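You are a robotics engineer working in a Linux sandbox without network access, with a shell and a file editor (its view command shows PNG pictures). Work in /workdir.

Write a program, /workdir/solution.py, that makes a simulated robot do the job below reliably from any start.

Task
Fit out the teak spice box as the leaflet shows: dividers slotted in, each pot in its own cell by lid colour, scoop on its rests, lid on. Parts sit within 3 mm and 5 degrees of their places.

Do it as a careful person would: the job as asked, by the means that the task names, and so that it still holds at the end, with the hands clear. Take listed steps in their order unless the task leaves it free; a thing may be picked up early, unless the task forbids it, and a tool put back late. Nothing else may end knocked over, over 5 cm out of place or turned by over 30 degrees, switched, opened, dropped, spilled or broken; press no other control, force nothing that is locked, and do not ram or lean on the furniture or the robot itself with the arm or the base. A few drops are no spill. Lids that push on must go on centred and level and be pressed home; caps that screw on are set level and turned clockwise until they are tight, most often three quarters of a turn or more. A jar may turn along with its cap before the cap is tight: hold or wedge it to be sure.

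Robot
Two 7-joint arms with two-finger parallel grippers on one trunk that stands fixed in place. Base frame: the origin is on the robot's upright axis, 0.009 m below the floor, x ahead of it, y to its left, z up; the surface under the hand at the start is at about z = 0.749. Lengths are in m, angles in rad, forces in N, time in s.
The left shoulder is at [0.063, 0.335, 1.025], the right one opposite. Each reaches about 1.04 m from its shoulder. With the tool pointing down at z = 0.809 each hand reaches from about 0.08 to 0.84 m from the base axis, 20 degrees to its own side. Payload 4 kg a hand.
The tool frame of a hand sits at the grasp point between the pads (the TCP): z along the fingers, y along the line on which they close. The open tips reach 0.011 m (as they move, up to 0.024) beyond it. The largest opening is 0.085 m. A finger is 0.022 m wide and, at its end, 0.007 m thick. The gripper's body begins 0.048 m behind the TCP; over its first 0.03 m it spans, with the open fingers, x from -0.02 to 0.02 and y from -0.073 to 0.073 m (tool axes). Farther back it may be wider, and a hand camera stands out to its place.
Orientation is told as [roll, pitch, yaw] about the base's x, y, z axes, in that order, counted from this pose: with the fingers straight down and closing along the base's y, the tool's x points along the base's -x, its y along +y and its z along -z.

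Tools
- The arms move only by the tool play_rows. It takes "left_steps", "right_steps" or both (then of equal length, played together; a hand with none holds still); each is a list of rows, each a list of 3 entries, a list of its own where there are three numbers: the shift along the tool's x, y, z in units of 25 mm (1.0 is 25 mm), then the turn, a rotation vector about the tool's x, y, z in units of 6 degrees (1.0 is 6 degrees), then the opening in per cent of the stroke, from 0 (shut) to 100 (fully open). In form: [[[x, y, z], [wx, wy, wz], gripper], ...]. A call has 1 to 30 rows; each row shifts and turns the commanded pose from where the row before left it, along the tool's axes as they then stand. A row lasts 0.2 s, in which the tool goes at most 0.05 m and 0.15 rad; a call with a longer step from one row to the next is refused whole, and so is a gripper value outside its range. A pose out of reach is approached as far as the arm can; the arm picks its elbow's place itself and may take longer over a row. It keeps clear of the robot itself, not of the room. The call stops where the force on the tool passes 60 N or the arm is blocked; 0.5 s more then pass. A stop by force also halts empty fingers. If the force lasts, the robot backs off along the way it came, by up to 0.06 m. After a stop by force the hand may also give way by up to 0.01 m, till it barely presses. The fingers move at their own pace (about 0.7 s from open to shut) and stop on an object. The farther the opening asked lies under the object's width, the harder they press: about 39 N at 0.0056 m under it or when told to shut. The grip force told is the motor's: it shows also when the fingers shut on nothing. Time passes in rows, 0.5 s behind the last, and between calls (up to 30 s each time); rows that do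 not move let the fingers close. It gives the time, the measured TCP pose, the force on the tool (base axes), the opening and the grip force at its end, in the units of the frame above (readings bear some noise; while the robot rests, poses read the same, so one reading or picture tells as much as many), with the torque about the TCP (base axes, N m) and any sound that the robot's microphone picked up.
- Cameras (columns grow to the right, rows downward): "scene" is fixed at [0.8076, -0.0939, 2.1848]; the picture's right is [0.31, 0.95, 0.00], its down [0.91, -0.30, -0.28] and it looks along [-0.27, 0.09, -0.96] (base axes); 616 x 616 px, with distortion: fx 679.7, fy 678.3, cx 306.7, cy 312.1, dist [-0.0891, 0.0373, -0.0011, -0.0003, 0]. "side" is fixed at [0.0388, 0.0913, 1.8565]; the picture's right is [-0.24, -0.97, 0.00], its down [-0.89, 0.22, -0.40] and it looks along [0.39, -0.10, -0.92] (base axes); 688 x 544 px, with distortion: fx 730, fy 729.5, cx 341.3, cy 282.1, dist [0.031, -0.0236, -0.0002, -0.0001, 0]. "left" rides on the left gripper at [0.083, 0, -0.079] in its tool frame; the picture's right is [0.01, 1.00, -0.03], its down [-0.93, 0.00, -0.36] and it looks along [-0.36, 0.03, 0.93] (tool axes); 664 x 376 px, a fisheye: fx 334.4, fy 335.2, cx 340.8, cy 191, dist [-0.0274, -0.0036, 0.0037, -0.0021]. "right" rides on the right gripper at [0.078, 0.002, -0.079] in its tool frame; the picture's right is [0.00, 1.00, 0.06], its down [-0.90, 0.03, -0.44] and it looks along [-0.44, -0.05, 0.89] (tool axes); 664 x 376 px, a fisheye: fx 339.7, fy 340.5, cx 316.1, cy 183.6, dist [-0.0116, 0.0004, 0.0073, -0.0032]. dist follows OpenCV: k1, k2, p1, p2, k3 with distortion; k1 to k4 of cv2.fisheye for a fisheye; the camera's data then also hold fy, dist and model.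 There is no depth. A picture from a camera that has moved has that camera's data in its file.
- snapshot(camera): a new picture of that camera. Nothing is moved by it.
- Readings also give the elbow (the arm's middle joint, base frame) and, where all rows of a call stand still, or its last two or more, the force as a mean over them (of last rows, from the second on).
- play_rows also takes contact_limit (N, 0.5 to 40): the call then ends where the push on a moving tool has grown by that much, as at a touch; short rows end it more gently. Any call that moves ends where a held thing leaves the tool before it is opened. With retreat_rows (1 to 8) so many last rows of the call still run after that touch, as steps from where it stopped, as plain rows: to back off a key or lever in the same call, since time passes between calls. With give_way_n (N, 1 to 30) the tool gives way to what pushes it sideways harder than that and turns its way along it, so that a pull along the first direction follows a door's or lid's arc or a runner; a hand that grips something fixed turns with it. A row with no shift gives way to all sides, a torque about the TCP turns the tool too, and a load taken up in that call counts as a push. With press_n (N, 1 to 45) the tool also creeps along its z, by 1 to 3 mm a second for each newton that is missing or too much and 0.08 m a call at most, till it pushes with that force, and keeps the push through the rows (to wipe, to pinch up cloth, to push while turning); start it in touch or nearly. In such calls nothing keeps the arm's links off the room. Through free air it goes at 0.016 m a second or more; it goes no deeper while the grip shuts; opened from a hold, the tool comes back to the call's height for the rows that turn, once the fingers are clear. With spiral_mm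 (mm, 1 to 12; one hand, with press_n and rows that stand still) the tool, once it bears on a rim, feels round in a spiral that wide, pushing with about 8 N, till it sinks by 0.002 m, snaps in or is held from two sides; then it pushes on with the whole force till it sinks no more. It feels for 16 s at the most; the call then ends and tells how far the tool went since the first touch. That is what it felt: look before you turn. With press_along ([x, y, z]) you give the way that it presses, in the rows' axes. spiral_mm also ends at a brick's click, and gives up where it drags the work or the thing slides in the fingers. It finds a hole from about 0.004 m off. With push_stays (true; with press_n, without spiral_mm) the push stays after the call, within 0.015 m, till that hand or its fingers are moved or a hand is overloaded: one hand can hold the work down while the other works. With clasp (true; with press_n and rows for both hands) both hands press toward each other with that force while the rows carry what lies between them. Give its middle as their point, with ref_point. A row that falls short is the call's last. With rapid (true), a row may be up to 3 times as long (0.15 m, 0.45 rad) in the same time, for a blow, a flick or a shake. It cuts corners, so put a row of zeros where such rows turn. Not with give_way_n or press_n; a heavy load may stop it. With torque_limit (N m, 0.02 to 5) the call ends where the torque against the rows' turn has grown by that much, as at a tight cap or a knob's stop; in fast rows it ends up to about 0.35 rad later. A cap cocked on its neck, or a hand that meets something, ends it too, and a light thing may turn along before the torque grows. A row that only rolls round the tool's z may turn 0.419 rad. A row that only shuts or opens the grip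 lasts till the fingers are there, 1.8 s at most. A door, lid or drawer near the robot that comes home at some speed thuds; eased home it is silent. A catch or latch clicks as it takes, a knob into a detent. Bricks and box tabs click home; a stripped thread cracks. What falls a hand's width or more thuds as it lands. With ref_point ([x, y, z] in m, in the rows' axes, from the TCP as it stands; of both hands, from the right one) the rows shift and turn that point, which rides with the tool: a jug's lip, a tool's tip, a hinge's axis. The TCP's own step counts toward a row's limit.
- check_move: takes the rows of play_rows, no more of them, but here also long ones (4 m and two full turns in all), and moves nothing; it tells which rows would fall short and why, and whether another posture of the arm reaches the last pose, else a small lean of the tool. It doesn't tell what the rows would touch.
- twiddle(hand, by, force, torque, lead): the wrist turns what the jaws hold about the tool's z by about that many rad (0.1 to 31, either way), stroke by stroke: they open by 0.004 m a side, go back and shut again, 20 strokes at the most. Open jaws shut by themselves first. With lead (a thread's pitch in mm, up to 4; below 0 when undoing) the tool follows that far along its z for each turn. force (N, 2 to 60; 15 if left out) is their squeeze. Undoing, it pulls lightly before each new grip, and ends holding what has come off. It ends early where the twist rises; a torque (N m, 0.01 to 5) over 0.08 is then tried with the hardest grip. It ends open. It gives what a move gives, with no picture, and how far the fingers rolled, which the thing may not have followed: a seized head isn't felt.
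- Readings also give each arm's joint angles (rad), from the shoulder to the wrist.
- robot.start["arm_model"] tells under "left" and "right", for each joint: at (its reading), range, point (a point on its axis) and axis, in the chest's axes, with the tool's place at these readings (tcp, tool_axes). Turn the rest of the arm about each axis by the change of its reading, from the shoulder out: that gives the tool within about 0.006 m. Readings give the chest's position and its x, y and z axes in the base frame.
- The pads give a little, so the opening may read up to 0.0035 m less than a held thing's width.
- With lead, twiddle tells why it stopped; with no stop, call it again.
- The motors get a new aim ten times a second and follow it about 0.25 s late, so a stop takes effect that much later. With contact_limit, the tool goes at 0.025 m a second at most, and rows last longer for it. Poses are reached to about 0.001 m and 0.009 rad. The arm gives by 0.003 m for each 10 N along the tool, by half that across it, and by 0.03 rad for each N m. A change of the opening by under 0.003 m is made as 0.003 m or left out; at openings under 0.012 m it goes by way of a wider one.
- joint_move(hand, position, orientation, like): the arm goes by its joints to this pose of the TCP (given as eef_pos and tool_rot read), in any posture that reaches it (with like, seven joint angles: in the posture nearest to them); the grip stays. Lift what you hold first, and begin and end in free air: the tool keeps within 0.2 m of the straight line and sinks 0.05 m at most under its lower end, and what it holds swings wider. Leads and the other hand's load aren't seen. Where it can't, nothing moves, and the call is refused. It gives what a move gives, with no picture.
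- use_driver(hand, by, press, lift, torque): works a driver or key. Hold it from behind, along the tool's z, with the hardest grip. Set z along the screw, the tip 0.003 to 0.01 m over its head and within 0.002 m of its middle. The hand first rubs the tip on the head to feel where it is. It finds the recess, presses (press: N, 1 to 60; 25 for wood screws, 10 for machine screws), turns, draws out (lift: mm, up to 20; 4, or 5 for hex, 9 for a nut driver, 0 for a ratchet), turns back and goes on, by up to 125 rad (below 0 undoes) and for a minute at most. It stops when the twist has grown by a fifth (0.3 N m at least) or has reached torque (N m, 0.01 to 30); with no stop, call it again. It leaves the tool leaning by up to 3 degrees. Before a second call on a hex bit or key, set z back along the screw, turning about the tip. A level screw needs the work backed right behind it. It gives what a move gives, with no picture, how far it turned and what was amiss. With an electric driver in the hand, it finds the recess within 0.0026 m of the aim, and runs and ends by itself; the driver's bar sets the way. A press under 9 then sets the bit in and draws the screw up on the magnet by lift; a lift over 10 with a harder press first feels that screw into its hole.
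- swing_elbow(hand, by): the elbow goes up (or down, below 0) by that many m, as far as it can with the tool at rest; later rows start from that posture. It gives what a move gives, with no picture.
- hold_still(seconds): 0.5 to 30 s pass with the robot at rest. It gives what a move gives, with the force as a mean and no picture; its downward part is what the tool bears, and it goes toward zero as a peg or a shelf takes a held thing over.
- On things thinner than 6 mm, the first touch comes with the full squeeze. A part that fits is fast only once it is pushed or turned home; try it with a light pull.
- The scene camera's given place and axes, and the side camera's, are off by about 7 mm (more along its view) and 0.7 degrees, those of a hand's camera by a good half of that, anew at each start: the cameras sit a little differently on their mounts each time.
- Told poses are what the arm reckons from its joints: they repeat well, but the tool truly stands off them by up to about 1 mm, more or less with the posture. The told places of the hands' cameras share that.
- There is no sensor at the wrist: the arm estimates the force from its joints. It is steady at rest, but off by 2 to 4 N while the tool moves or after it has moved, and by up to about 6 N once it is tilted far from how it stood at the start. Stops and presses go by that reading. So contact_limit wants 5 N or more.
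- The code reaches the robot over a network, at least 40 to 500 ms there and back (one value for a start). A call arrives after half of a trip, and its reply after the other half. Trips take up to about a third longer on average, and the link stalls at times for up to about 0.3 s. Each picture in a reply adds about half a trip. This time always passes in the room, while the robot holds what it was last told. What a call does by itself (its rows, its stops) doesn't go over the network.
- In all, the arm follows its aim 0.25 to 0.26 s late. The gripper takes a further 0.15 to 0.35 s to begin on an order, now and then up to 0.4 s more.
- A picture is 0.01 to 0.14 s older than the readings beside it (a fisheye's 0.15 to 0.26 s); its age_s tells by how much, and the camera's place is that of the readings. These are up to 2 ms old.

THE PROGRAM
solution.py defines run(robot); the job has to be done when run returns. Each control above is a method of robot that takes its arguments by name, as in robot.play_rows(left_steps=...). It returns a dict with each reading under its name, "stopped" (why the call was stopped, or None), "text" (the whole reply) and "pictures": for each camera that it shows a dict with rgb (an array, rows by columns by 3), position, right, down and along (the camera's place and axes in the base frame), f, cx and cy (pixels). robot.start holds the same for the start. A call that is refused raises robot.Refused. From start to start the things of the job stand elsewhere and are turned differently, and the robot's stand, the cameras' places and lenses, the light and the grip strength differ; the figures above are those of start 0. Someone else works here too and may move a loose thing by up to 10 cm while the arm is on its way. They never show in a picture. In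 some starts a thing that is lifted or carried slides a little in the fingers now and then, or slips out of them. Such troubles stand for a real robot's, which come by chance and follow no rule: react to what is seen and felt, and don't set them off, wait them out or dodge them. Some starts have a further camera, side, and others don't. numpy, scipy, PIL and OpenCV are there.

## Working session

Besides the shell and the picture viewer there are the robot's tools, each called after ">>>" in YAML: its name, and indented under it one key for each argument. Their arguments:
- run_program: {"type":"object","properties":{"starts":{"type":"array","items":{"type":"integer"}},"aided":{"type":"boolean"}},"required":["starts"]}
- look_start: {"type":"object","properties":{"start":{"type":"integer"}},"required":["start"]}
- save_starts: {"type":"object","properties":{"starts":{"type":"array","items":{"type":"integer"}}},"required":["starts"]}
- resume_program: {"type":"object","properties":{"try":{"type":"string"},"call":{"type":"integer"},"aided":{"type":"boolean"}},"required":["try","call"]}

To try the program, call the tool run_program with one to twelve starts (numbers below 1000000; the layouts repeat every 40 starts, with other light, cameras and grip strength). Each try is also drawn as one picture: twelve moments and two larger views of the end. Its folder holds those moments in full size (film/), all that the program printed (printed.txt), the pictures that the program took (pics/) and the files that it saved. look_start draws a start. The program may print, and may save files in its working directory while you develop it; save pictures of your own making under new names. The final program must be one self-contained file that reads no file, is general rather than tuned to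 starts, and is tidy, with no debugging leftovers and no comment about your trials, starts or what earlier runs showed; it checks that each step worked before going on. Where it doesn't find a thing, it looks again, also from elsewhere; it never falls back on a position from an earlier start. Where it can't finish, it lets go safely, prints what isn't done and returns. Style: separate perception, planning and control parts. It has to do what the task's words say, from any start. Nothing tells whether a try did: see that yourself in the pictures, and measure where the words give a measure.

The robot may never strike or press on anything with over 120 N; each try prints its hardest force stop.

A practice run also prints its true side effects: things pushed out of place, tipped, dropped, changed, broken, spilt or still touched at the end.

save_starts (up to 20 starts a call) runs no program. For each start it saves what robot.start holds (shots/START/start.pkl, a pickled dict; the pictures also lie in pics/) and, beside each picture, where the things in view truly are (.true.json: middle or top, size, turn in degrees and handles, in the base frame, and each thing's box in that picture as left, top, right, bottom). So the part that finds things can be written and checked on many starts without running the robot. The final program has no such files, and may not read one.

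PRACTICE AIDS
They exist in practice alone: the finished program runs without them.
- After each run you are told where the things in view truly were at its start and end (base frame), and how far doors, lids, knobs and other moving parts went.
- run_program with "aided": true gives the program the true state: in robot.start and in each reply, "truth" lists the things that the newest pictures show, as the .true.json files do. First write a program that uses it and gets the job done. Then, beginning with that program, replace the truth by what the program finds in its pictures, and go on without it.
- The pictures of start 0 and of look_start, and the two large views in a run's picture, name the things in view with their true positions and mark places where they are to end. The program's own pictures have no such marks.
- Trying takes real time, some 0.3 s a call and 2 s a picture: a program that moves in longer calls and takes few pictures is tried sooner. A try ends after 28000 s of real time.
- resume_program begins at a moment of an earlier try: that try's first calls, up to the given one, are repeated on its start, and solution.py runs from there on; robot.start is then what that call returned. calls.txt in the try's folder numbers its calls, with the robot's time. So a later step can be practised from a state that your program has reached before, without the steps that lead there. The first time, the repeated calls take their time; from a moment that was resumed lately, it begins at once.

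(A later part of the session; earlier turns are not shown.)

```bash
cd /workdir && cat src/c_view.py src/d_fit.py
```

```text
# ======================================================================================
# Perception: pictures
# ======================================================================================

def camera_frame(picture):
    left, _, right = np.linalg.svd(np.array([picture["right"], picture["down"], picture["along"]], float).T)
    return pose(picture["position"], left @ right)


class View:
    """A picture with its camera's pose and lens, and the parts of the robot that stand in its way."""

    def __init__(self, picture, camera, blockers, correction):
        self.camera, self.blockers = camera, blockers
        self.rgb = np.asarray(picture["rgb"], np.float32)
        self.frame = camera_frame(picture) @ correction
        self.focal = np.array([picture["f"], picture.get("fy", picture["f"])])
        self.centre = np.array([picture["cx"], picture["cy"]])
        self.fisheye = picture.get("model") == "fisheye"
        self.distortion = np.array(picture.get("dist", np.zeros(5)))

    @property
    def eye(self):
        return self.frame[:3, 3]

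    def lens(self, local):
        """Pixels of points given in the camera's own axes."""
        x, y, z = np.moveaxis(local, -1, 0)
        k = self.distortion
        if self.fisheye:
            radius = np.hypot(x, y) + 1e-12
            angle = np.arctan2(radius, z)
            gain = angle * np.polyval([k[3], k[2], k[1], k[0], 1], np.minimum(angle ** 2, 1.7)) / radius
            across, down = x * gain, y * gain
        else:
            x, y = x / np.maximum(z, 1e-3), y / np.maximum(z, 1e-3)
            square = np.minimum(x * x + y * y, 1.0)
            gain = np.polyval([k[4], k[1], k[0], 1], square)
            across = x * gain + 2 * k[2] * x * y + k[3] * (square + 2 * x * x)
            down = y * gain + k[2] * (square + 2 * y * y) + 2 * k[3] * x * y
        return np.stack([across, down], -1) * self.focal + self.centre

    def pixels(self, points):
        return self.lens(carry(inverse(self.frame), points))

    def holds(self, pixels, border=5):
        inside = ((pixels > border) & (pixels < np.array(self.rgb.shape[1::-1]) - 1 - border)).all(-1)
        return inside & (length((pixels - self.centre) / self.focal) < 0.97)

    def sees(self, points, others=Solids()):
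        return self.holds(self.pixels(points)) & ~(self.blockers + others).hide(self.eye, points, 0.5 * MM)

    def colours(self, pixels, interpolation=cv2.INTER_LINEAR):
        grid = np.atleast_3d(pixels.reshape(len(pixels), -1, 2)).astype(np.float32)
        found = cv2.remap(self.rgb, grid, None, interpolation, borderMode=cv2.BORDER_REPLICATE)
        return found.reshape(pixels.shape[:-1] + (3,))

    def flattened(self, points):
        """The picture laid on a grid of points, and where on the grid it tells something."""
        pixels = self.pixels(points)
        coarse = points[::6, ::6]
        hidden = self.blockers.hide(self.eye, coarse, 3 * MM).reshape(coarse.shape[:2])
        hidden = hidden.repeat(6, 0).repeat(6, 1)[:points.shape[0], :points.shape[1]]
        return self.colours(pixels), self.holds(pixels) & ~hidden


# ======================================================================================
# Perception: laying the shapes' edges on the edges in pictures
# ======================================================================================

class Play:
    """A freedom that things or views share: spreads of shift and turn (in own axes, about a pivot) and of size."""

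    def __init__(self, members, shift, turn, size=0.0, pivot=np.eye(4)):
        self.members, self.pivot, self.used = members, pivot, np.zeros(7)
        self.spread = np.r_[np.broadcast_to(shift, 3) * MM, np.broadcast_to(turn, 3) * DEG, size]

    def slopes(self, member, points, pull):
        if member not in self.members:
            return np.zeros((len(points), 7))
        pivot = member.frame @ self.pivot
        arm, pull = carry(inverse(pivot), points), pull @ pivot[:3, :3]
        return np.c_[pull, np.cross(arm, pull), (arm * pull).sum(1)] * self.spread

    def use(self, change):
        self.used += change
        step = change * self.spread
        for member in self.members:
            member.frame = member.frame @ self.pivot @ nudged(pose(), step) @ inverse(self.pivot)
            if step[6]:
                member.scale *= 1 + step[6]


def visible_edges(thing, view, others):
    edges = thing.shape.edges_from(carry(inverse(thing.frame), view.eye) / thing.scale) * thing.scale
    points, extents = carry(thing.frame, edges[:, :3]), edges[:, 3:] @ thing.frame[:3, :3].T
    seen = view.sees(points, others) & ~thing.solids().hide(view.eye, points, -0.3 * MM)
    return points[seen], extents[seen]


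class Trace:
    """For each visible piece of a thing's edges, the picture's edges beside it: offsets in pixels and strengths."""

    PEAKS = 8

    def __init__(self, thing, view, points, extents, plays, reach):
        self.thing, self.view, self.points, self.extents = thing, view, points, extents
        centres = view.pixels(points)
        alongs = view.pixels(points + extents) - centres
        normals = unit(alongs)[:, ::-1] * [1, -1]
        pull = ((view.pixels(points + 1e-5 * np.eye(3)[:, None]) - centres) * normals).sum(-1).T / 1e-5
        self.slopes = np.hstack([play.slopes(thing, points, pull) - play.slopes(view, points, pull) for play in plays])
        self.offsets, self.strengths = self._peaks(centres, alongs, normals, reach)
        gaps = centres[None] - centres[:, None]
        across = np.abs((gaps * normals[:, None]).sum(-1))
        distinct = length(np.cross(points[None] - points[:, None], unit(extents)[:, None])) > 1.5 * MM
        crowded = (np.abs(normals @ normals.T) > 0.95) & (length(gaps) < 14) & (across < 3.5) & distinct
        self.blur = np.where(crowded.any(1), 2.0, 1.0)

    def _peaks(self, centres, alongs, normals, reach):
        steps = np.arange(-reach - 2, reach + 2.1, 0.5)
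        strip = steps[:, None, None] * normals[:, None, None] + np.linspace(-1, 1, 5)[:, None] * alongs[:, None, None]
        profile = self.view.colours(centres[:, None, None] + strip, cv2.INTER_CUBIC).mean(2)
        contrast, slope = (2 * length(gaussian_filter1d(levels, 1.2, axis=1, order=1))
                           for levels in (profile, np.abs(profile) ** 2.2))     # edges blur in linear light
        before, here, after = slope[:, :-2], slope[:, 1:-1], slope[:, 2:]
        offsets = steps[1:-1] + np.clip(0.25 * (before - after) / np.minimum(before - 2 * here + after, -1e-6), -1, 1)
        strengths = ((here >= before) & (here > after)) * (contrast ** 2 / (contrast ** 2 + 3 * contrast + 16))[:, 1:-1]
        strengths[:, :2] = strengths[:, -2:] = 0
        best = np.argsort(-strengths, 1)[:, :self.PEAKS]
        return np.take_along_axis(offsets, best, 1), np.take_along_axis(strengths, best, 1)


class Match:
    """The traces of things in views as one linear problem in the plays."""

    WORTH = 2.0     # of a piece of edge that is found, against the use of the plays

    def __init__(self, things, views, plays, others, reach):
        self.plays, self.traces = plays, []
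        for thing, view in itertools.product(things, views):
            in_the_way = solids_of(other for other in {*things, *others} if other is not thing)
            points, extents = visible_edges(thing, view, in_the_way)
            if len(points):
                self.traces.append(Trace(thing, view, points, extents, plays, reach))
        self.used = np.concatenate([play.used for play in plays])
        self.change = np.zeros(len(self.used))
        if self.traces:
            self.slopes, self.offsets, self.strengths, self.blur = (
                np.concatenate([getattr(trace, name) for trace in self.traces]).astype(np.float32)
                for name in ("slopes", "offsets", "strengths", "blur"))

    @staticmethod
    def _agreement(trace, changes, width):
        misses = trace.offsets - (changes.astype(np.float32) @ trace.slopes.T)[..., None]
        return trace.strengths * np.exp(-0.5 * np.minimum((misses / (width * trace.blur[:, None])) ** 2, 50))

    def _score(self, changes, width):
        found = self._agreement(self, changes, width).max(-1) / self.blur
        return self.WORTH * found.sum(-1) - 0.5 * ((changes + self.used) ** 2).sum(-1)

    def _improved(self, changes, width):
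        agreement = self._agreement(self, changes, width)
        aims = self.offsets[np.arange(len(self.offsets)), agreement.argmax(-1)]
        weighted = self.slopes.T * (self.WORTH * agreement.max(-1) / (width * self.blur) ** 2)[:, None].astype(float)
        self.information = weighted @ self.slopes + np.eye(len(self.used))
        return np.linalg.solve(self.information, weighted @ aims[..., None] - self.used[:, None])[..., 0]

    def solve(self, widths, guesses=0):
        if not self.traces:
            return
        changes = np.vstack([self.change, np.random.default_rng(0).normal(0, 1.1, (guesses, len(self.used)))])
        for width in widths:
            kept = min(40, (2 * len(changes) + 1) // 3)
            changes = self._improved(changes[np.argsort(-self._score(changes, width))[:kept]], width)
        self.change = changes[self._score(changes, widths[-1]).argmax()]
        for play, change in zip(self.plays, self.change.reshape(-1, 7)):
            play.use(change)

    def found(self, thing, view=None):
        """How well each visible piece of the thing's edges is found, from 0 to 1."""
        return np.concatenate([[]] + [self._agreement(trace, self.change, 0.8).max(-1) for trace in self.traces
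                                      if trace.thing is thing and view in (None, trace.view)])

    def support(self, thing, view=None):
        found = self.found(thing, view)
        return found.sum() / (len(found) + 3)


def fit(things, views, plays, others=(), reach=12):
    """Uses the plays so that the things' edges, now up to reach pixels off, lie on those in the views."""
    if reach > 3:
        widths = np.geomspace(max(2.0, reach / 6), 1.0, 7)
        Match(things, views, plays, others, reach).solve(widths, guesses=600)
    for widths in ((1.5, 1.2, 1.0, 0.8), (0.8, 0.7, 0.6, 0.6)):
        match = Match(things, views, plays, others, 3)
        match.solve(widths)
    return match


def outline(thing):
    """The edges by which a thing is sought from above, as points from its origin and extents."""
    edges = thing.shape.edges_from(10 * thing.frame[2, :3]) * thing.scale
    points, extents = edges[:, :3] @ thing.frame[:3, :3].T, edges[:, 3:] @ thing.frame[:3, :3].T
    hidden = thing.solids().hide(thing.middle + 100 * EZ, points + thing.frame[:3, 3], -0.3 * MM)
    kept = ~hidden & (np.abs(unit(extents)[:, 2]) < 0.9)
    if thing.shape is POT and lean(thing.frame) < 0.1:
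        kept &= points[:, 2] > points[:, 2].max() - MM
    return points[kept], extents[kept]


class Chart:
    """The edges that views show on level planes round a centre, for sweeping a shape over them."""

    def __init__(self, views, centre, half, cell):
        self.views, self.cell, self.levels = views, cell, {}
        self.count = np.ceil(np.broadcast_to(half, 2) / cell).astype(int)
        self.corner = centre[:2] - self.count * cell
        self.grid = self.corner + np.moveaxis(np.indices(2 * self.count + 1), 0, -1) * cell

    def edges(self, height):
        """At each cell the strength of an edge, as a vector at twice the angle of its normal."""
        if height not in self.levels:
            total, seen_by = 0.0, 0.0
            for view in self.views:
                image, seen = view.flattened(np.dstack([self.grid, np.full(self.grid.shape[:2], height)]))
                along_x, along_y = (cv2.Sobel(image, -1, dx, 1 - dx) / 8 for dx in (0, 1))
                doubled = np.dstack([(along_x ** 2 - along_y ** 2).sum(-1), (2 * along_x * along_y).sum(-1)])
                size = length(doubled)
                total += doubled * (seen / (size + 12 * np.sqrt(size) + 30))[..., None]
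                seen_by += seen
            mean = (total / np.maximum(seen_by, 0.7 * len(self.views))[..., None]).astype(np.float32)
            self.levels[height] = mean - 0.7 * cv2.blur(mean, (13, 13))
        return self.levels[height]

    def sweep(self, thing, turns, count, apart):
        """The best places for the thing at its height, turned by any of the angles: a list of (score, thing)."""
        points, extents = outline(thing)
        margin = math.ceil(length(points).max() / self.cell) + 1
        heights = np.round((points[:, 2] + thing.frame[2, 3]) / (2 * MM)) * 2 * MM
        planes = {height: np.pad(np.moveaxis(self.edges(height), -1, 0), ((0, 0), (margin, margin), (margin, margin)))
                  for height in set(heights)}
        rows, columns = self.grid.shape[:2]
        best, best_turn = np.full((rows, columns), -1.0, np.float32), np.zeros((rows, columns))
        for turn in turns:
            cells = np.round(points @ rotation(turn * EZ)[:2].T / self.cell).astype(int) + margin
            angles = 2 * (np.arctan2(extents[:, 1], extents[:, 0]) + turn)
            score = np.zeros((rows, columns), np.float32)
            for (row, column), angle, height in zip(cells, angles, heights):
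                for plane, share in zip(planes[height], (-math.cos(angle), -math.sin(angle))):
                    cv2.scaleAdd(plane[row:row + rows, column:column + columns], share / len(cells), score, score)
            best_turn[score > best] = turn
            best = np.maximum(best, score)
        found = []
        for _ in range(count):
            cell = np.unravel_index(best.argmax(), best.shape)
            frame = pose([*self.grid[cell], thing.frame[2, 3]], rotation(best_turn[cell] * EZ) @ thing.frame[:3, :3])
            found.append((float(best[cell]), replace(thing, frame=frame)))
            best[length((self.grid - self.grid[cell]) @ frame[:2, :2] / apart) < 1] = -1
        return found
```

```bash
cd /workdir && cat src/e_scene.py
```

```text
# ======================================================================================
# Perception: the things on the table
# ======================================================================================

TABLE_GUESS = 0.742
SURE = {BOX: 0.48, POT: 0.48, SHORT: 0.6, LONG: 0.6, SCOOP: 0.48, LID: 0.5, LEAFLET: 0.65}     # least support


def resting_play(thing, shift, turn, tilt):
    """The freedom of a thing that lies on something, in level axes through the top of its core."""
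    core = thing.core()
    top = core[core[:, 2] > core[:, 2].max() - 3 * MM].mean(0)
    level = pose(top, rotation(heading(np.cross(thing.frame[:3, 1], EZ)) * EZ))
    return Play([thing], shift, (*np.broadcast_to(tilt, 2), turn), pivot=inverse(thing.frame) @ level)


def find_box(views, centre, half):
    """The box as the best of the views shows it, its size still rough; or None."""
    found = []
    for view in views:
        chart = Chart([view], centre, half, 3 * MM)
        guesses = [chart.sweep(Thing(BOX, pose(TABLE_GUESS * EZ), scale), np.arange(-36, 37, 3) * DEG, 1, 0.03)[0]
                   for scale in np.arange(0.82, 1.08, 0.035)]
        score, box = max(guesses, key=lambda guess: guess[0])
        if fit([box], [view], [Play([box], (4, 4, 2), (0, 0, 1.5), 0.02)]).support(box) > SURE[BOX]:
            found.append((score, box))
    return max(found, key=lambda guess: guess[0])[1] if found else None


def calibrate(box, views):
    """Fits the box and its size together with how each camera really sits. Gives the cameras' corrections, or None."""
    mounts = {camera: Play([view for view in views if view.camera == camera], (4, 4, 15), 0.5)
              for camera in sorted({view.camera for view in views})}
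    plays = [Play([box], 15, (0.02, 0.02, 3), 0.05), *mounts.values()]
    for view in views:
        told = view.frame
        fit([box], [view], [Play([view], (7, 7, 12), 0.5)], reach=round(8 / length(view.eye - box.middle)))
        plays.append(Play([view], 0.3, 0.05))
        plays[-1].used[:6] = difference(inverse(told) @ view.frame, pose()) / plays[-1].spread[:6]
    for _ in range(2):
        match = fit([box], views, plays, reach=3)
    strays = [length(play.used) for play in plays[1 + len(mounts):]]
    if min(match.support(box, view) for view in views) < 0.8 * SURE[BOX] or max(strays) > 8:
        return None
    return {camera: nudged(pose(), play.used * play.spread) for camera, play in mounts.items()}


def name_colours(colours):
    """Gives each colour a lid colour of its own. Also tells how far the worst one is off."""
    colours, known = np.array(colours), np.array(list(LID_COLOURS.values()), float)
    if len(colours) > 8:
        colours = (colours - colours.mean(0)) / colours.std(0) * known.std(0) + known.mean(0)
    gaps = colours[:, None] - known
    costs = length(gaps - 0.6 * gaps.mean(-1, keepdims=True))
    rows, columns = linear_sum_assignment(costs ** 2)
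    return [list(LID_COLOURS)[column] for column in columns], costs[rows, columns].max()


def colour_at(points, views, others=Solids()):
    """The colour that the views mostly show at the points; the brighter views may hold glare and count less."""
    seen = [(view, view.sees(points, others)) for view in views]
    enough = max(mask.sum() for _, mask in seen) / 2
    found = [np.median(view.colours(view.pixels(points[mask])), 0) for view, mask in seen if mask.sum() > enough]
    return np.mean(sorted(found, key=min)[:(len(found) + 1) // 2], 0) if found else np.full(3, 128.0)


class Scene:
    """What is known of the box, the leaflet and the parts."""

    def __init__(self, box):
        self.box, self.leaflet, self.parts = box, None, []

    @property
    def table(self):
        return self.box.frame[2, 3]

    def others(self, thing=None):
        return [other for other in (self.box, self.leaflet, *self.parts) if other not in (None, thing)]

    def of_shape(self, shape):
        return [part for part in self.parts if part.shape is shape]

    def missing(self):
        return {shape: count - len(self.of_shape(shape)) for shape, count in KIT.items()
                if count > len(self.of_shape(shape))}

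    def is_in_box(self, part):
        return bool((np.abs(carry(inverse(self.box.frame), part.middle)[:2]) < 0.122 * self.box.scale).all())

    def move_box(self, frame, held=None):
        """Takes the box to be at the frame, with all that lies in it."""
        for part in self.parts:
            if part is not held and self.is_in_box(part):
                part.frame = frame @ inverse(self.box.frame) @ part.frame
        self.box.frame = frame

    def find_leaflet(self, views):
        chart = Chart(views, self.box.middle + 0.25 * EX, (0.3, 0.48), 3 * MM)
        standing = Thing(LEAFLET, pose((self.table + 5 * MM) * EZ, rotation(-60 * DEG * EY)), 1.0)
        for _, leaflet in chart.sweep(standing, np.arange(-36, 37, 2) * DEG, 4, (0.015, 0.03)):
            if fit([leaflet], views, [Play([leaflet], 6, 2, 0.005)], reach=16).support(leaflet) > SURE[LEAFLET]:
                self.leaflet = leaflet
                return True
        return False

    def read_leaflet(self, view):
        """The lid colours of the filled box in the leaflet: rows from the back, each from the right; or None."""
        lids = [np.array([146.4, -74.0, 0]) + np.array([[-12.41, 1.86], [1.86, 13.92], [0, 0]]) @ cell
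                for cell in itertools.product(range(3), range(4))]
        spots = [self.leaflet.points(lid + ring(1.5, 0, 8)[:, :3] / MM) for lid in lids]
        names, worst = name_colours([colour_at(spot, [view]) for spot in spots])
        return names if worst < 50 and view.sees(np.vstack(spots)).all() else None

    def track(self, thing, views, shift=(2.5, 2.5, 1.0)):
        """Brings a resting thing's pose up to date. Tells whether it is there; None if the views don't show."""
        trial = replace(thing)
        tilt = {POT: 1.5, SHORT: (0.3, 1.5), LONG: (0.3, 1.5), SCOOP: 1.0, LID: 0.3, BOX: 0.02}[thing.shape]
        match = fit([trial], views, [resting_play(trial, shift, 1.0, tilt)], self.others(thing), reach=16)
        if len(match.found(trial)) < 12:
            return None
        if match.support(trial) < 0.9 * SURE[thing.shape]:
            return False
        if thing is self.box:
            self.move_box(trial.frame)
        thing.frame = trial.frame
        return True

    def seek_box(self, views):
        chart = Chart(views, self.box.middle, 0.34, 3 * MM)
        for _, box in chart.sweep(self.box, np.arange(-45, 46, 3) * DEG, 3, 0.03):
            if fit([box], views, [Play([box], (4, 4, 0.3), (0, 0, 1.5))]).support(box) > 0.7 * SURE[BOX]:
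                self.move_box(box.frame)
                return bool(self.track(self.box, views))
        return False

    def seek(self, shapes, views, centre, half, fallen):
        """Looks round the centre for missing parts of the shapes, standing as they came or also fallen over."""
        chart = Chart(views, centre, half, 1.5 * MM)
        for shape in shapes:
            wanted = self.missing().get(shape, 0)
            found = [self._examine(part, views) for part in self._guesses(chart, shape, wanted, fallen) if wanted]
            for support, part in sorted(found, key=lambda item: -item[0]):
                if shape in self.missing() and support > SURE[shape] and not self._is_taken(part):
                    self._add(part, views)

    def _guesses(self, chart, shape, wanted, fallen):
        size = self.box.scale * MM
        rests = [pose((MAT + (15.5 * size if shape is SCOOP else 0)) * EZ)]
        if fallen:
            lying = {POT: [pose(POT_RADIUS * size * EZ, rotation(90 * DEG * EY))], SCOOP: [pose(8.5 * size * EZ)],
                     LID: []}.get(shape, [pose(DIVIDER_HALF * size * EZ, rotation(90 * DEG * EY))])
            rests += [raised(rests[0], -MAT)] + [raised(rest, height) for rest in lying for height in (0, MAT)]
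        step = {POT: 8, LID: 3, SCOOP: 2}.get(shape, 1.2)
        apart = {POT: 0.025, LID: 0.05, SCOOP: (0.008, 0.03)}.get(shape, (0.005, 0.06))
        for rest in rests if wanted else ():
            span = 180 if fallen or shape is SCOOP else 45
            turns = [0] if shape is POT and lean(rest) < 0.1 else np.arange(-span, span, step) * DEG
            for _, part in chart.sweep(Thing(shape, raised(rest, self.table), self.box.scale), turns, wanted + 4, apart):
                yield part

    def _examine(self, part, views):
        if self._is_taken(part):
            return 0.0, part
        shift, tilt = {POT: ((2, 2, 3), 6), LID: (2.5, 0.8)}.get(part.shape, ((2, 5, 2), (1, 2)))
        play = resting_play(part, shift, 4 if part.shape is POT else 1, tilt)
        return fit([part], views, [play], self.others(), reach=10).support(part), part

    def _is_taken(self, part):
        return (solids_of(self.others(part)).distance(part.core()) < 1.5 * MM).mean() > 0.35

    def _add(self, part, views):
        self.parts.append(part)
        if part.shape is POT:
            rings = [(13, 64), (17, 64)] if lean(part.frame) < 0.8 else [(20.5, 50), (20.5, 58)]
            points = part.points(np.vstack([ring(*size, 24) for size in rings])[:, :3] / MM)
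            part.colour = colour_at(points, views, solids_of(self.others()))
            pots = self.of_shape(POT)
            for pot, name in zip(pots, name_colours([pot.colour for pot in pots])[0]):
                pot.label = name
```

```bash
cd /workdir && cat src/f_reach.py src/g_plan.py
```

```text
# ======================================================================================
# Planning: reach and paths
# ======================================================================================

def pointing_down(yaw, pitch=0.0):
    return rotation(yaw * EZ) @ rotation(pitch * EY) @ FINGERS_DOWN


ELBOW_IN = {"left": 24 * DEG, "right": 0.0}     # the left elbow keeps away from the rack on the wall


class Reach:
    """Where one arm works at ease, judged by its joint angles with the elbow up."""

    def __init__(self, start, side):
        model = start["arm_model"][side]
        joints = np.array(model["point"])
        self.sign, self.elbow_in = (1 if side == "left" else -1), ELBOW_IN[side]
        self.shoulder = joints[1] + start["chest position"]
        self.upper, self.fore = length(joints[3] - joints[1]), length(joints[5] - joints[3])
        self.hand = length(joints[5] - model["tcp"])
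        self.limits = np.array(model["range"])[:, 1]
        self.nearest = length(self.upper * EX + self.fore * rotation(self.limits[3] * EZ)[:, 0]) + 0.012
        self.farthest = self.upper + self.fore - 0.012

    def wrist(self, frame):
        """The wrist as seen from the shoulder."""
        return frame[:3, 3] - self.hand * frame[:3, 2] - self.shoulder

    def bearing(self, point):
        return heading(point - self.shoulder)

    def margin(self, frame):
        span = length(self.wrist(frame))
        return min(span - self.nearest, self.farthest - span)

    def _elbow_axes(self, frame):
        """Toward the wrist, and square to that upward and inward."""
        ahead = unit(self.wrist(frame))
        inward = unit(np.cross(ahead, EZ))
        return np.array([ahead, np.cross(inward, ahead), self.sign * inward])

    def elbow_drift(self, frame, elbow):
        """By what angle the elbow stands farther inward than it should."""
        _, upward, inward = self._elbow_axes(frame) @ (elbow - self.shoulder)
        return math.atan2(inward, upward) - self.elbow_in

    def joints(self, frame):
        axes, span = self._elbow_axes(frame), np.clip(length(self.wrist(frame)), self.nearest, self.farthest)
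        along = (span ** 2 + self.upper ** 2 - self.fore ** 2) / (2 * span)
        off = math.sqrt(self.upper ** 2 - along ** 2)
        elbow = np.array([along, off * math.cos(self.elbow_in), off * math.sin(self.elbow_in)]) @ axes
        links = unit(elbow), unit(span * axes[0] - elbow)
        bend = swing(*links)
        upper, fore = (np.c_[np.cross(unit(bend), link), unit(bend), link] for link in links)
        first, last = (Rotation.from_matrix(turn).as_euler("ZYZ")
                       for turn in (upper, fore.T @ frame[:3, :3] * [-1, -1, 1]))
        return np.r_[first, length(bend), last] * [-self.sign, 1, self.sign, 1, self.sign, 1, self.sign]

    def strain(self, frame):
        """0 at ease, about 1 close to a joint's end or in an awkward posture, infinite out of reach."""
        margin, wrist = self.margin(frame), self.wrist(frame)
        if margin < 0:
            return math.inf
        joints = self.joints(frame)
        spare = self.limits - np.abs(joints)
        forward = joints[1] * math.cos(self.sign * joints[0] + heading(wrist))
        outboard = min(wrist[1], -self.hand * frame[1, 2]) if self.elbow_in else 0.0
        troubles = [1 - margin / 0.04, 1.3 - spare[5] / 0.25, 1.3 - spare[6] / 0.55, 1.5 - joints[5] / 0.2,
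                    1 - forward / 0.12, outboard / 0.03]
        return (np.maximum(troubles, 0) ** 2).sum() if spare.min() > 0.03 else math.inf

    def split(self, frame):
        """The tool's lean as a rotation vector, and its yaw, counted within the wrist's range."""
        slant = swing(-EZ, frame[:3, 2])
        yaw = heading(-rotation(-slant) @ frame[:3, 0])
        return slant, (yaw - heading(self.wrist(frame))) % (-2 * math.pi) + heading(self.wrist(frame))

    def drawn_in(self, frame):
        """The frame, shifted level toward or away from the shoulder until the wrist gets there."""
        wrist = self.wrist(frame)
        span = np.clip(length(wrist), self.nearest - 0.005, self.farthest + 0.005)
        level = wrist * [1, 1, 0]
        return pose(unit(level) * math.sqrt(max(span ** 2 - wrist[2] ** 2, 1e-4)) - level) @ frame

    def path(self, start, goal, step):
        """Frames from start to goal, at most a step apart, that set off and arrive softly."""
        first, last = (np.r_[frame[:3, 3], self.split(frame)[0], self.split(frame)[1]] for frame in (start, goal))
        change = last - first
        if separation(start, goal)[1] < 0.6:
            change[6] = math.remainder(change[6], 2 * math.pi)
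        even = max(length(change[:3]) / step, (length(change[3:6]) + abs(change[6])) / 0.13, 1.0)
        count = math.ceil(even) + (4 if even > 2 else 2)
        speeds = np.minimum(np.minimum(np.arange(1, count + 1), np.arange(count, 0, -1)), 3)
        states = first + np.outer(np.cumsum(speeds) / speeds.sum(), change)
        frames = [pose(state[:3], rotation(state[3:6]) @ pointing_down(state[6])) for state in states]
        return [self.drawn_in(frame) for frame in frames[:-1]] + [goal]

    def looking(self, mount, target, distance, yaw, pitch):
        """A tool frame whose camera looks at the target, swung about the target as far as the reach demands."""
        axes = pointing_down(yaw, pitch)
        sight = mount[:3, :3] @ unit(np.array([0, -0.05, 1]))
        offset = -axes @ (mount[:3, 3] + distance * sight)
        hinge = unit(np.cross(EZ, target - self.shoulder))
        turns = [rotation(angle * DEG * hinge) for angle in sorted(range(-45, 46, 3), key=abs)]
        frames = [pose(target + turn @ offset, turn @ axes) for turn in turns]
        easy = next((frame for frame in frames if self.margin(frame) > 0.025 and self.strain(frame) < 0.8), None)
        return self.drawn_in(min(frames, key=self.strain)) if easy is None else easy

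    def parked(self):
        """High above the table, out of the other arm's way."""
        axes = rotation(-55 * DEG * EY) @ pointing_down(-math.pi)
        return pose(self.shoulder + [0.41, -0.04, 0.46] + self.hand * axes[:, 2], axes)


# ======================================================================================
# Planning: places and grasps
# ======================================================================================

@dataclass(eq=False)
class Place:
    """Where a part belongs in the box, and how far above that it starts to enter (mm at scale 1)."""
    shape: Shape
    position: tuple
    entry: float
    title: str
    label: str = ""

    def frame(self, box):
        return pose(box.points(self.position), box.frame[:3, :3])

    def suits(self, part):
        return part.shape is self.shape and part.label == self.label

    def misfit(self, part, box):
        return separation(part.frame, nearest_twin(self.frame(box), part))


def places(colours):
    """The leaflet's steps in their order."""
    shorts = [Place(SHORT, (GRID_X, y, FLOOR), RIM - FLOOR, f"{name} short divider")
              for name, y in (("right", -PITCH), ("middle", 0), ("left", PITCH))]
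    longs = [Place(LONG, (GRID_X + x, 0, FLOOR), RIM - FLOOR, f"{name} long divider")
             for name, x in (("back", PITCH / 2), ("front", -PITCH / 2))]
    pots = [Place(POT, (GRID_X + (1 - row) * PITCH, (column - 1.5) * PITCH, FLOOR), RIM - FLOOR, f"{name} pot", name)
            for (row, column), name in zip(itertools.product(range(3), range(4)), colours)]
    return shorts + longs + pots + [Place(SCOOP, (TROUGH_X, 0, SCOOP_AXIS_Z), 8, "scoop"),
                                    Place(LID, (0, 0, LEDGE), RIM - LEDGE, "lid")]


def twins(frame, shape):
    """The poses in which a part of the shape fills a place."""
    turns = {POT: range(0, 360, 15), SHORT: (90, 270), SCOOP: (0,)}.get(shape, (0, 180))
    return [frame @ turned(turn * DEG * EZ) for turn in turns]


def nearest_twin(frame, part):
    if part.shape is POT:
        return pose(frame[:3, 3], rotation(swing(part.frame[:3, 2], frame[:3, 2])) @ part.frame[:3, :3])
    return min(twins(frame, part.shape), key=lambda twin: separation(twin, part.frame)[1])


def grip_width(part):
    return 2 * {POT: CAP_RADIUS, SCOOP: HANDLE_RADIUS, LID: KNOB_RADIUS}.get(part.shape, DIVIDER_HALF) * part.scale * MM


def holds(part):
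    """Ways to hold the part, the best first: (cost, the tool's frame in the part's)."""
    if part.shape is POT:
        spots, spins, tilts = [(0, 0, POT_HEIGHT - 16)], (0,), range(-50, 51, 10)
    elif part.shape is LID:
        spots, spins, tilts = [(0, 0, KNOB_TOP - 21)], range(0, 360, 30), range(-30, 31, 10)
    elif part.shape is SCOOP:
        spots, spins, tilts = [(0, 0, -4)], (90, 270), range(-20, 21, 10)
    else:
        spots = [(abs(along) / 80 + (17 - depth) / 12, along, DIVIDER_HEIGHT - depth)
                 for along in (0, 12, -12, 24, -24, 31, -31, 48, -48) for depth in (17, 12, 9)]
        spins, tilts = (90, 270), range(-40, 41, 10)
    found = []
    for (cost, along, lowest), spin, tilt in itertools.product(spots, spins, tilts):
        axes = pointing_down(spin * DEG, tilt * DEG)
        tips = np.array([0, along, lowest]) * part.scale * MM + 8 * MM * abs(math.sin(tilt * DEG)) * EZ
        tips += 6 * MM * axes[:, 2] * [1, 1, 0]
        found.append((cost + (tilt / 35) ** 2, pose(tips - tip_reach(grip_width(part)) * axes[:, 2], axes)))
    return sorted(found, key=lambda item: item[0])


def backed_off(frame, distance):
    """The tool's frame drawn back as nearly upward as the planes of its pads allow."""
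    return pose(distance * unit(EZ - frame[2, 1] * frame[:3, 1])) @ frame


@dataclass
class Stance:
    """A frame of the tool at a part, with the gap that each finger leaves to it when open."""
    cost: float
    frame: np.ndarray = None
    gap: float = 0.0


@dataclass
class Transfer:
    cost: float
    side: str = ""
    part: Thing = None
    take: Stance = None
    put: Stance = None


class GraspPlanner:
    """Chooses how one hand takes a part and puts it down, by the arm's ease and the room round the fingers."""

    GAPS = np.array([9, 6, 4, 2.5]) * MM
    LIFT = 0.09

    def __init__(self, scene, part, side, reach):
        self.part, self.side, self.reach = part, side, reach
        table = Solids([block((-2000, 2000), (-2000, 2000), (-100, 0))]).placed(pose(scene.table * EZ))
        self.obstacles = solids_of(scene.others(part)) + table
        self.wrist = WRIST_SOLIDS.skin()
        self.fingers = [finger_solids(grip_width(part) + 2 * gap).skin() for gap in self.GAPS]

    def improve(self, best, goals, surcharge):
        """A transfer to one of the goals that costs less than the best so far, or else that one."""
        starts = twins(self.part.frame, POT) if self.part.shape is POT else [self.part.frame]
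        for cost, hold in holds(self.part):
            cost += surcharge
            if cost >= best.cost:
                break
            put = self.best_stance([goal @ hold for goal in goals], best.cost - cost, 3.5 * MM)
            take = self.best_stance([start @ hold for start in starts], best.cost - cost - put.cost, 6 * MM)
            if cost + take.cost + put.cost < best.cost:
                best = Transfer(cost + take.cost + put.cost, self.side, self.part, take, put)
        return best

    def best_stance(self, frames, limit, wanted_room):
        best = Stance(math.inf)
        for effort, frame in sorted(((self._effort(frame), frame) for frame in frames), key=lambda item: item[0]):
            if not effort < min(best.cost, limit):
                break
            room, gap = self._room(frame, wanted_room)
            cost = effort + 8 * max(0.0, 1 - room / wanted_room) ** 2 if room > -MM else math.inf
            if cost < best.cost:
                best = Stance(cost, frame, gap)
        return best

    def _effort(self, frame):
        if frame[2, 2] > -0.45:
            return math.inf
        roll = self.reach.split(frame)[1] - heading(self.reach.wrist(frame)) + math.pi
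        strain = max(self.reach.strain(frame), self.reach.strain(raised(frame, self.LIFT)))
        return 2 * strain + 0.1 * roll ** 2 + (1 + frame[2, 2])

    def _room(self, frame, wanted):
        """The least room on either side of the fingers, with the gap that makes it largest."""
        best = (-math.inf, 0.0)
        around_wrist = self.obstacles.near(frame[:3, 3], 0.2).distance(carry(frame, self.wrist)).min() / 2
        close = self.obstacles.near(frame[:3, 3], 0.08)
        for gap, skin in zip(self.GAPS, self.fingers):
            if best[0] < min(gap, wanted, around_wrist) and gap <= 2 * wanted:
                best = max(best, (min(gap, around_wrist, close.distance(carry(frame, skin)).min()), gap))
        return best
```

```bash
cd /workdir && cat src/h_hand.py src/i_job.py
```

```text
# ======================================================================================
# Control: one hand
# ======================================================================================

class Hand:
    """Moves one arm by tool frames, and keeps its readings and its camera's calibration."""

    def __init__(self, robot, side, readings):
        self.robot, self.side, self.readings = robot, side, readings
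        self.reach = Reach(robot.start, side)
        self.sign = self.reach.sign
        self.mount = inverse(self.frame) @ camera_frame(robot.start["pictures"][side])
        self.correction = pose()
        self.opening = min(self.width, STROKE)

    @property
    def frame(self):
        axes = Rotation.from_euler("xyz", self.readings[self.side + "_tool_rot"]).as_matrix()
        return pose(self.readings[self.side + "_eef_pos"], axes @ FINGERS_DOWN)

    @property
    def width(self):
        return self.readings[self.side + "_width"]

    @property
    def elbow(self):
        return np.array(self.readings[self.side + "_elbow"])

    def fingers(self):
        return finger_solids(self.width).placed(self.frame)

    def arm(self):
        """The gripper's body, the wrist and the forearm."""
        elbow, wrist = self.elbow, self.reach.shoulder + self.reach.wrist(self.frame)
        forearm = drum(50, 0, length(wrist - elbow) / MM, pose(elbow, rotation(swing(EZ, wrist - elbow))))
        return WRIST_SOLIDS.placed(self.frame) + Solids([forearm])

    def play(self, frames, **options):
        """Goes through the frames, a row each. Returns why the robot stopped early, or None."""
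        rows, before = [], self.frame
        for frame in frames:
            step = inverse(before) @ frame
            shift, turn = step[:3, 3], rotation_vector(step)
            parts = max(1, math.ceil(length(shift) / 0.049), math.ceil(length(turn) / 0.148))
            rows += [[(rotation(-turn * part / parts) @ shift / parts / 0.025).tolist(),
                      (turn / parts / (6 * DEG)).tolist(), 100 * self.opening / STROKE] for part in range(parts)]
            before = frame
        for first in range(0, len(rows), 30):
            reply = self.robot.play_rows(**{self.side + "_steps": rows[first:first + 30]}, **options)
            self.readings.update(reply)
            if reply["stopped"]:
                return reply["stopped"]
        return None

    def move(self, *goals, step=0.045, rest=0, **options):
        frames = [self.frame]
        for goal in goals:
            frames += self.reach.path(frames[-1], goal, step)
        return self.play(frames[1:] + frames[-1:] * rest, **options)

    def grip(self, opening):
        self.opening = float(np.clip(opening, 0, STROKE))
        self.play([self.frame] * 2)

    def unwind(self, goal):
        """Goes by the joints to a frame in free air, with the elbow where it belongs and the wrist in mid range."""
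        angles = Rotation.from_matrix(goal[:3, :3] @ FINGERS_DOWN).as_euler("xyz")
        try:
            self.readings.update(self.robot.joint_move(hand=self.side, position=goal[:3, 3].tolist(),
                                                       orientation=angles.tolist(),
                                                       like=self.reach.joints(goal).tolist()))
        except self.robot.Refused:
            self.move(goal)

    def travel(self, goal):
        """Takes the open hand through free air. The elbow drifts in such moves, and is brought back."""
        self.opening = STROKE
        if not -14 * DEG < self.reach.elbow_drift(self.frame, self.elbow) < 22 * DEG:
            self.unwind(self.frame)
        self.move(goal, rest=2)
        if not -14 * DEG < self.reach.elbow_drift(self.frame, self.elbow) < 22 * DEG:
            self.unwind(goal)
            self.play([self.frame] * 2)


# ======================================================================================
# Control: the job
# ======================================================================================

class Mishap(Exception):
    """A step did not go as planned."""


class Lookout:
    """Takes the pictures, and keeps the scene up to date from them."""

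    def __init__(self, robot, hands):
        self.robot, self.hands, self.scene = robot, hands, None

    def other(self, hand):
        return self.hands["left" if hand.side == "right" else "right"]

    def snap(self, hand):
        picture = self.robot.snapshot(camera=hand.side)["pictures"][hand.side]
        other = self.other(hand)
        return View(picture, hand.side, hand.fingers() + other.fingers() + other.arm(), hand.correction)

    def aim(self, hand, target, distance, yaw, pitch):
        """The frame for a look. The yaw (degrees) tells how far the camera stands from ahead toward its arm's side."""
        return hand.reach.looking(hand.mount, target, distance, (hand.sign * yaw - 180) * DEG, pitch * DEG)

    def look(self, hand, *aim):
        hand.travel(self.aim(hand, *aim))
        return self.snap(hand)

    def look_closely(self, hand, part, yaw):
        """A look before a grasp with that yaw. A long part is seen broadside instead, so that both its ends show."""
        if part.shape in (SHORT, LONG, SCOOP):
            easiest = hand.reach.bearing(part.middle) - math.pi
            yaw = easiest + math.remainder(heading(part.frame[:3, 1]) + math.pi / 2 - easiest, math.pi)
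        distance = {LONG: 0.23, LID: 0.32}.get(part.shape, 0.21)
        return self.look(hand, part.middle, distance, hand.sign * (yaw / DEG + 180), 8)

    def beside(self, hand, ahead, out):
        return self.scene.box.middle + [ahead, hand.sign * out, 0.02]

    def is_on_side(self, hand, point, out=0.16):
        return hand.sign * (point - self.scene.box.middle)[1] > out

    def park(self, hand):
        if separation(hand.reach.parked(), hand.frame)[0] > 0.02:
            hand.travel(hand.reach.parked())

    def watch(self, hand, shape):
        """Stands the hand where it sees from the side how the other one puts a part of the shape into the box."""
        if shape is LONG:
            post = self.aim(hand, self.beside(hand, -0.04, 0.03), 0.38, 150, -12)
        else:
            post = self.aim(hand, self.beside(hand, -0.1, 0.1), 0.36, 85, -15)
        worker = self.other(hand)
        if separation(post, hand.frame)[0] > 0.03:
            if worker.opening >= worker.width - 0.003 and not self.is_on_side(worker, worker.frame[:3, 3]):
                self.park(worker)
            hand.travel(post)

    def get_bearings(self):
        """Finds the box and calibrates both cameras on it."""
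        middle = np.array([0.55, 0.0, TABLE_GUESS + 0.03])
        for attempt in range(3):
            posts = {hand: self.aim(hand, middle + [0.04 * attempt, 0.13 * hand.sign, 0], 0.45, 60, 12)
                     for hand in self.hands.values()}
            for hand, post in posts.items():
                hand.unwind(post)
                hand.travel(post)
            views = [self.snap(hand) for hand in posts]
            box = find_box(views, middle, 0.42)
            if box is None:
                continue
            self.scene = Scene(box)
            for hand in reversed(posts):
                self.park(self.other(hand))
                target = self.beside(hand, 0, 0)
                ahead = hand.sign * hand.reach.bearing(target) / DEG
                for distance, yaw, pitch in CALIBRATION_LOOKS:
                    views.append(self.look(hand, target, distance, ahead + yaw, pitch))
            corrections = calibrate(box, views)
            if corrections:
                for side, correction in corrections.items():
                    self.hands[side].correction = correction
                return views
        raise Mishap("the box was not found")

    def read_leaflet(self, views):
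        self.scene.find_leaflet(views)
        for side, distance, yaw, pitch in LEAFLET_LOOKS:
            hand, leaflet = self.hands[side], self.scene.leaflet
            self.park(self.other(hand))
            target = leaflet.points((130, -30, 0)) if leaflet else self.scene.box.middle + [0.25, 0, 0.11]
            view = self.look(hand, target, distance, yaw, pitch)
            colours = self.scene.find_leaflet([view]) and self.scene.read_leaflet(view)
            if colours:
                return colours
        raise Mishap("the leaflet could not be read")

    def survey(self, hand, centre, half, shapes):
        """Looks at an area from several sides: drops the parts that have gone and seeks the missing ones."""
        scene = self.scene
        self.park(self.other(hand))
        views = [self.look(hand, centre + ahead * EX, 0.35, yaw, pitch) for ahead, yaw, pitch in SURVEY_LOOKS]
        if scene.track(scene.box, views, (2.5, 2.5, 0.2)) is False and not scene.seek_box(views):
            print("the box is not where it was")
        for part in list(scene.parts):
            if (np.abs(part.middle - centre)[:2] < half).all() and scene.track(part, views) is False:
                scene.parts.remove(part)
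        for fallen in (False, True):
            scene.seek(shapes, views, centre, np.add(half, 0.08), fallen)

    def survey_mats(self):
        for side, shapes in (("right", (LID, SHORT)), ("left", (POT, LONG, SCOOP))):
            self.survey(self.hands[side], self.beside(self.hands[side], -0.05, 0.31), (0.25, 0.22), shapes)

    def search(self, first):
        """Surveys round a point, and then the whole table for as long as a part is missing."""
        box = self.scene.box
        areas = [first] + [box.middle + [-0.05, out, 0] for out in (0.3, -0.3, 0.0)]
        for centre in areas:
            hand = self.hands["left" if centre[1] > box.middle[1] else "right"]
            self.survey(hand, np.r_[centre[:2], self.scene.table + 0.03], 0.22, KIT)
            if not self.scene.missing():
                return


CALIBRATION_LOOKS = ((0.31, 125, -15), (0.21, 85, 20), (0.36, 30, 30), (0.22, -15, 0), (0.30, -65, -10))
LEAFLET_LOOKS = (("right", 0.34, -150, -20), ("right", 0.38, -120, -10), ("left", 0.36, 110, -10))
SURVEY_LOOKS = ((-0.03, -45, 15), (0.05, 0, 12), (-0.11, 15, 20), (-0.02, 70, 14))


class Handling:
    """One transfer of a part by one hand."""

    def __init__(self, lookout, transfer):
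        self.lookout, self.scene, self.transfer = lookout, lookout.scene, transfer
        self.hand, self.part = lookout.hands[transfer.side], transfer.part
        self.width = grip_width(self.part)
        self.in_hand = inverse(transfer.take.frame) @ self.part.frame

    def is_holding(self):
        return self.hand.opening < self.width and -0.0039 < self.hand.width - self.width < 0.003

    def check_hold(self, stopped=None):
        self.part.frame = self.hand.frame @ self.in_hand
        if not self.is_holding():
            raise Mishap("it is not between the fingers")
        if stopped:
            raise Mishap(stopped)

    def take(self):
        hand, stance = self.hand, self.transfer.take
        hand.opening = self.width + 2 * stance.gap
        over = backed_off(stance.frame, 0.035)
        stopped = hand.move(raised(over, 0.035), rest=2) or hand.move(over, step=0.02, rest=1)
        stopped = stopped or hand.move(stance.frame, step=0.004, contact_limit=7)
        if stopped:
            raise Mishap("the fingers met something on their way down")
        hand.grip(self.width - 0.008)
        self.in_hand = inverse(hand.frame) @ self.part.frame
        self.in_hand[1, 3] -= carry(inverse(hand.frame), stance.frame[:3, 3])[1]
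        self.check_hold()

    def carry(self):
        """Lifts the part clear of what stands on its way, and takes it over its place."""
        hand, start, goal = self.hand, self.hand.frame, self.transfer.put.frame
        level = self.scene.table + (FLOOR + POT_HEIGHT) * self.part.scale * MM + 0.012
        skin = self.part.shape.solids.placed(self.in_hand, self.part.scale).skin()
        high = [raised(frame, level - carry(frame, skin)[:, 2].min()) for frame in (start, goal)]
        self.check_hold(hand.move(raised(start, 0.012), step=0.004) or hand.move(*high, step=0.03))

    def measure(self, slack=1.0):
        """Sees how the part lies in the fingers and where the box is."""
        hand, scene, part = self.hand, self.scene, self.part
        watched = self.lookout.snap(self.lookout.other(hand))
        own = self.lookout.snap(hand)
        told = watched.frame
        pads = pose((tip_reach(self.width) - 0.008) * EZ)
        for wide in (slack, 4.0):
            box, part.frame, watched.frame = replace(scene.box), hand.frame @ self.in_hand, told
            plays = [Play([box], (1.5 * wide, 1.5 * wide, 0.7), (0.05, 0.05, 0.4 * wide)), Play([watched], 0.7, 0.1)]
            box_support = fit([box], [own, watched], plays, scene.others(scene.box), round(10 + 5 * wide)).support(box)
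            grasp = Play([part], (2.5 * wide, 0.4, 2 * wide), (0.7, 2.5 * wide, 0.4), pivot=inverse(self.in_hand) @ pads)
            match = fit([part], [own, watched], [grasp], scene.others(part), round(12 + 8 * wide))
            if box_support > 0.8 * SURE[BOX] and match.support(part) > 0.8 * SURE[part.shape]:
                scene.move_box(box.frame, part)
                self.in_hand = inverse(hand.frame) @ part.frame
                return
        part.frame = hand.frame @ self.in_hand
        raise Mishap("the part or the box is not seen as expected")

    def seat(self, place):
        """The tool's frame with the part in its place."""
        return nearest_twin(place.frame(self.scene.box), self.part) @ inverse(self.in_hand)

    def line_up(self, place, height):
        for _ in range(4):
            self.check_hold(self.hand.move(raised(self.seat(place), height), step=0.02, rest=1))
            self.measure()
            shift, turn = separation(self.hand.frame, raised(self.seat(place), height))
            if shift < 3 * MM and turn < 2 * DEG:
                return

    def insert(self, place):
        hand, entry = self.hand, place.entry * self.part.scale * MM
        hover = (POT_HEIGHT * self.part.scale * MM if self.part.shape is POT else entry) + 0.012
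        self.lookout.watch(self.lookout.other(hand), place.shape)
        for _ in range(3):
            self.line_up(place, hover)
            seat = self.seat(place)
            self.check_hold(hand.move(raised(seat, hover), rest=1))
            end = 2.5 * MM if self.part.shape is SCOOP else -2 * MM
            heights = np.r_[np.arange(hover, entry + 0.003, -0.005)[1:], np.arange(entry + 0.003, end, -0.002), end]
            hand.play([raised(seat, height) for height in heights], contact_limit=8)
            self.check_hold()
            if (hand.frame - seat)[2, 3] < max(end, 0) + 2 * MM and (self.part.shape is POT or self.is_home(place)):
                return
        raise Mishap("it does not go in")

    def is_home(self, place):
        self.measure()
        home = replace(self.part, frame=nearest_twin(place.frame(self.scene.box), self.part))
        return length(self.part.core() - home.core()).max() < (5 if self.part.shape is SCOOP else 2.5) * MM

    def let_go(self, gap):
        self.hand.grip(max(self.width + 2 * gap, 0.0125))
        over = backed_off(self.hand.frame, 0.03)
        self.hand.move(over, step=0.01)
        self.hand.move(raised(over, 0.04), rest=1)

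    def break_off(self):
        """Ends the transfer safely: a part that is still held goes back to where it was taken."""
        hand, home = self.hand, self.transfer.take.frame
        if self.is_holding():
            self.lookout.park(self.lookout.other(hand))
            level = max(hand.frame[2, 3], home[2, 3] + 0.09)
            hand.move(at_height(hand.frame, level), at_height(home, level), raised(home, 0.03), step=0.03)
            hand.move(home, step=0.002, contact_limit=7)
            self.part.frame = hand.frame @ self.in_hand
        self.let_go(self.transfer.take.gap)


class Job:
    ATTEMPTS = 4

    def __init__(self, robot):
        readings = dict(robot.start)
        self.hands = {side: Hand(robot, side, readings) for side in ("right", "left")}
        self.lookout = Lookout(robot, self.hands)
        self.places = []

    @property
    def scene(self):
        return self.lookout.scene

    def work(self):
        self.places = places(self.lookout.read_leaflet(self.lookout.get_bearings()))
        self.lookout.survey_mats()
        for place in self.places:
            self.fill(place)

    def part_at(self, place):
        for part in filter(place.suits, self.scene.parts):
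            shift, turn = place.misfit(part, self.scene.box)
            if shift < 3 * MM and turn < 5 * DEG:
                return part
        return None

    def fill(self, place):
        for _ in range(self.ATTEMPTS):
            handling = None
            try:
                handling = Handling(self.lookout, self.prepare(place))
                handling.take()
                handling.carry()
                handling.insert(place)
                handling.let_go(handling.transfer.put.gap)
                part, handling = handling.part, None
                views = [self.lookout.snap(hand) for hand in self.hands.values()]
                if not self.scene.track(part, views, 1.5) or not self.part_at(place):
                    raise Mishap("it does not sit in its place")
            except Mishap as mishap:
                print(f"{place.title}: {mishap}")
                if handling:
                    handling.break_off()
                self.lookout.search(self.focus.middle)
            if self.part_at(place):
                return
        raise Mishap(f"the {place.title} could not be fitted")

    def plan(self, place, parts):
        goals = twins(place.frame(self.scene.box), place.shape)
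        best = Transfer(math.inf)
        choices = [(0.0 if self.lookout.is_on_side(hand, part.middle, 0.0) else 1.2, hand, part)
                   for hand in self.hands.values() for part in parts]
        for crossing, hand, part in sorted(choices, key=lambda choice: choice[0]):
            best = GraspPlanner(self.scene, part, hand.side, hand.reach).improve(best, goals, crossing)
        if best.part is None:
            raise Mishap("there is no way to take it" if parts else "it was not found")
        return best

    def prepare(self, place):
        """Chooses a part for the place, and plans its transfer from a fresh close look."""
        seated = [self.part_at(other) for other in self.places]
        parts = [part for part in self.scene.parts if place.suits(part) and part not in seated]
        self.focus = parts[0] if parts else self.scene.box
        transfer = self.plan(place, parts)
        hand, self.focus = self.hands[transfer.side], transfer.part
        if self.lookout.is_on_side(hand, transfer.part.middle):
            self.lookout.watch(self.lookout.other(hand), place.shape)
        else:
            self.lookout.park(self.lookout.other(hand))
        view = self.lookout.look_closely(hand, transfer.part, hand.reach.split(transfer.take.frame)[1])
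        if not self.scene.track(transfer.part, [view]):
            raise Mishap("it is no longer where it was")
        return self.plan(place, [transfer.part])

    def finish(self):
        if self.scene:
            for hand in self.hands.values():
                self.lookout.park(hand)
        undone = [place.title for place in self.places if not self.part_at(place)] if self.places else ["everything"]
        print("not done: " + ", ".join(undone) if undone else "the spice box is fitted out")


def run(robot):
    job = Job(robot)
    try:
        job.work()
    except Mishap as mishap:
        print(mishap)
    job.finish()
```

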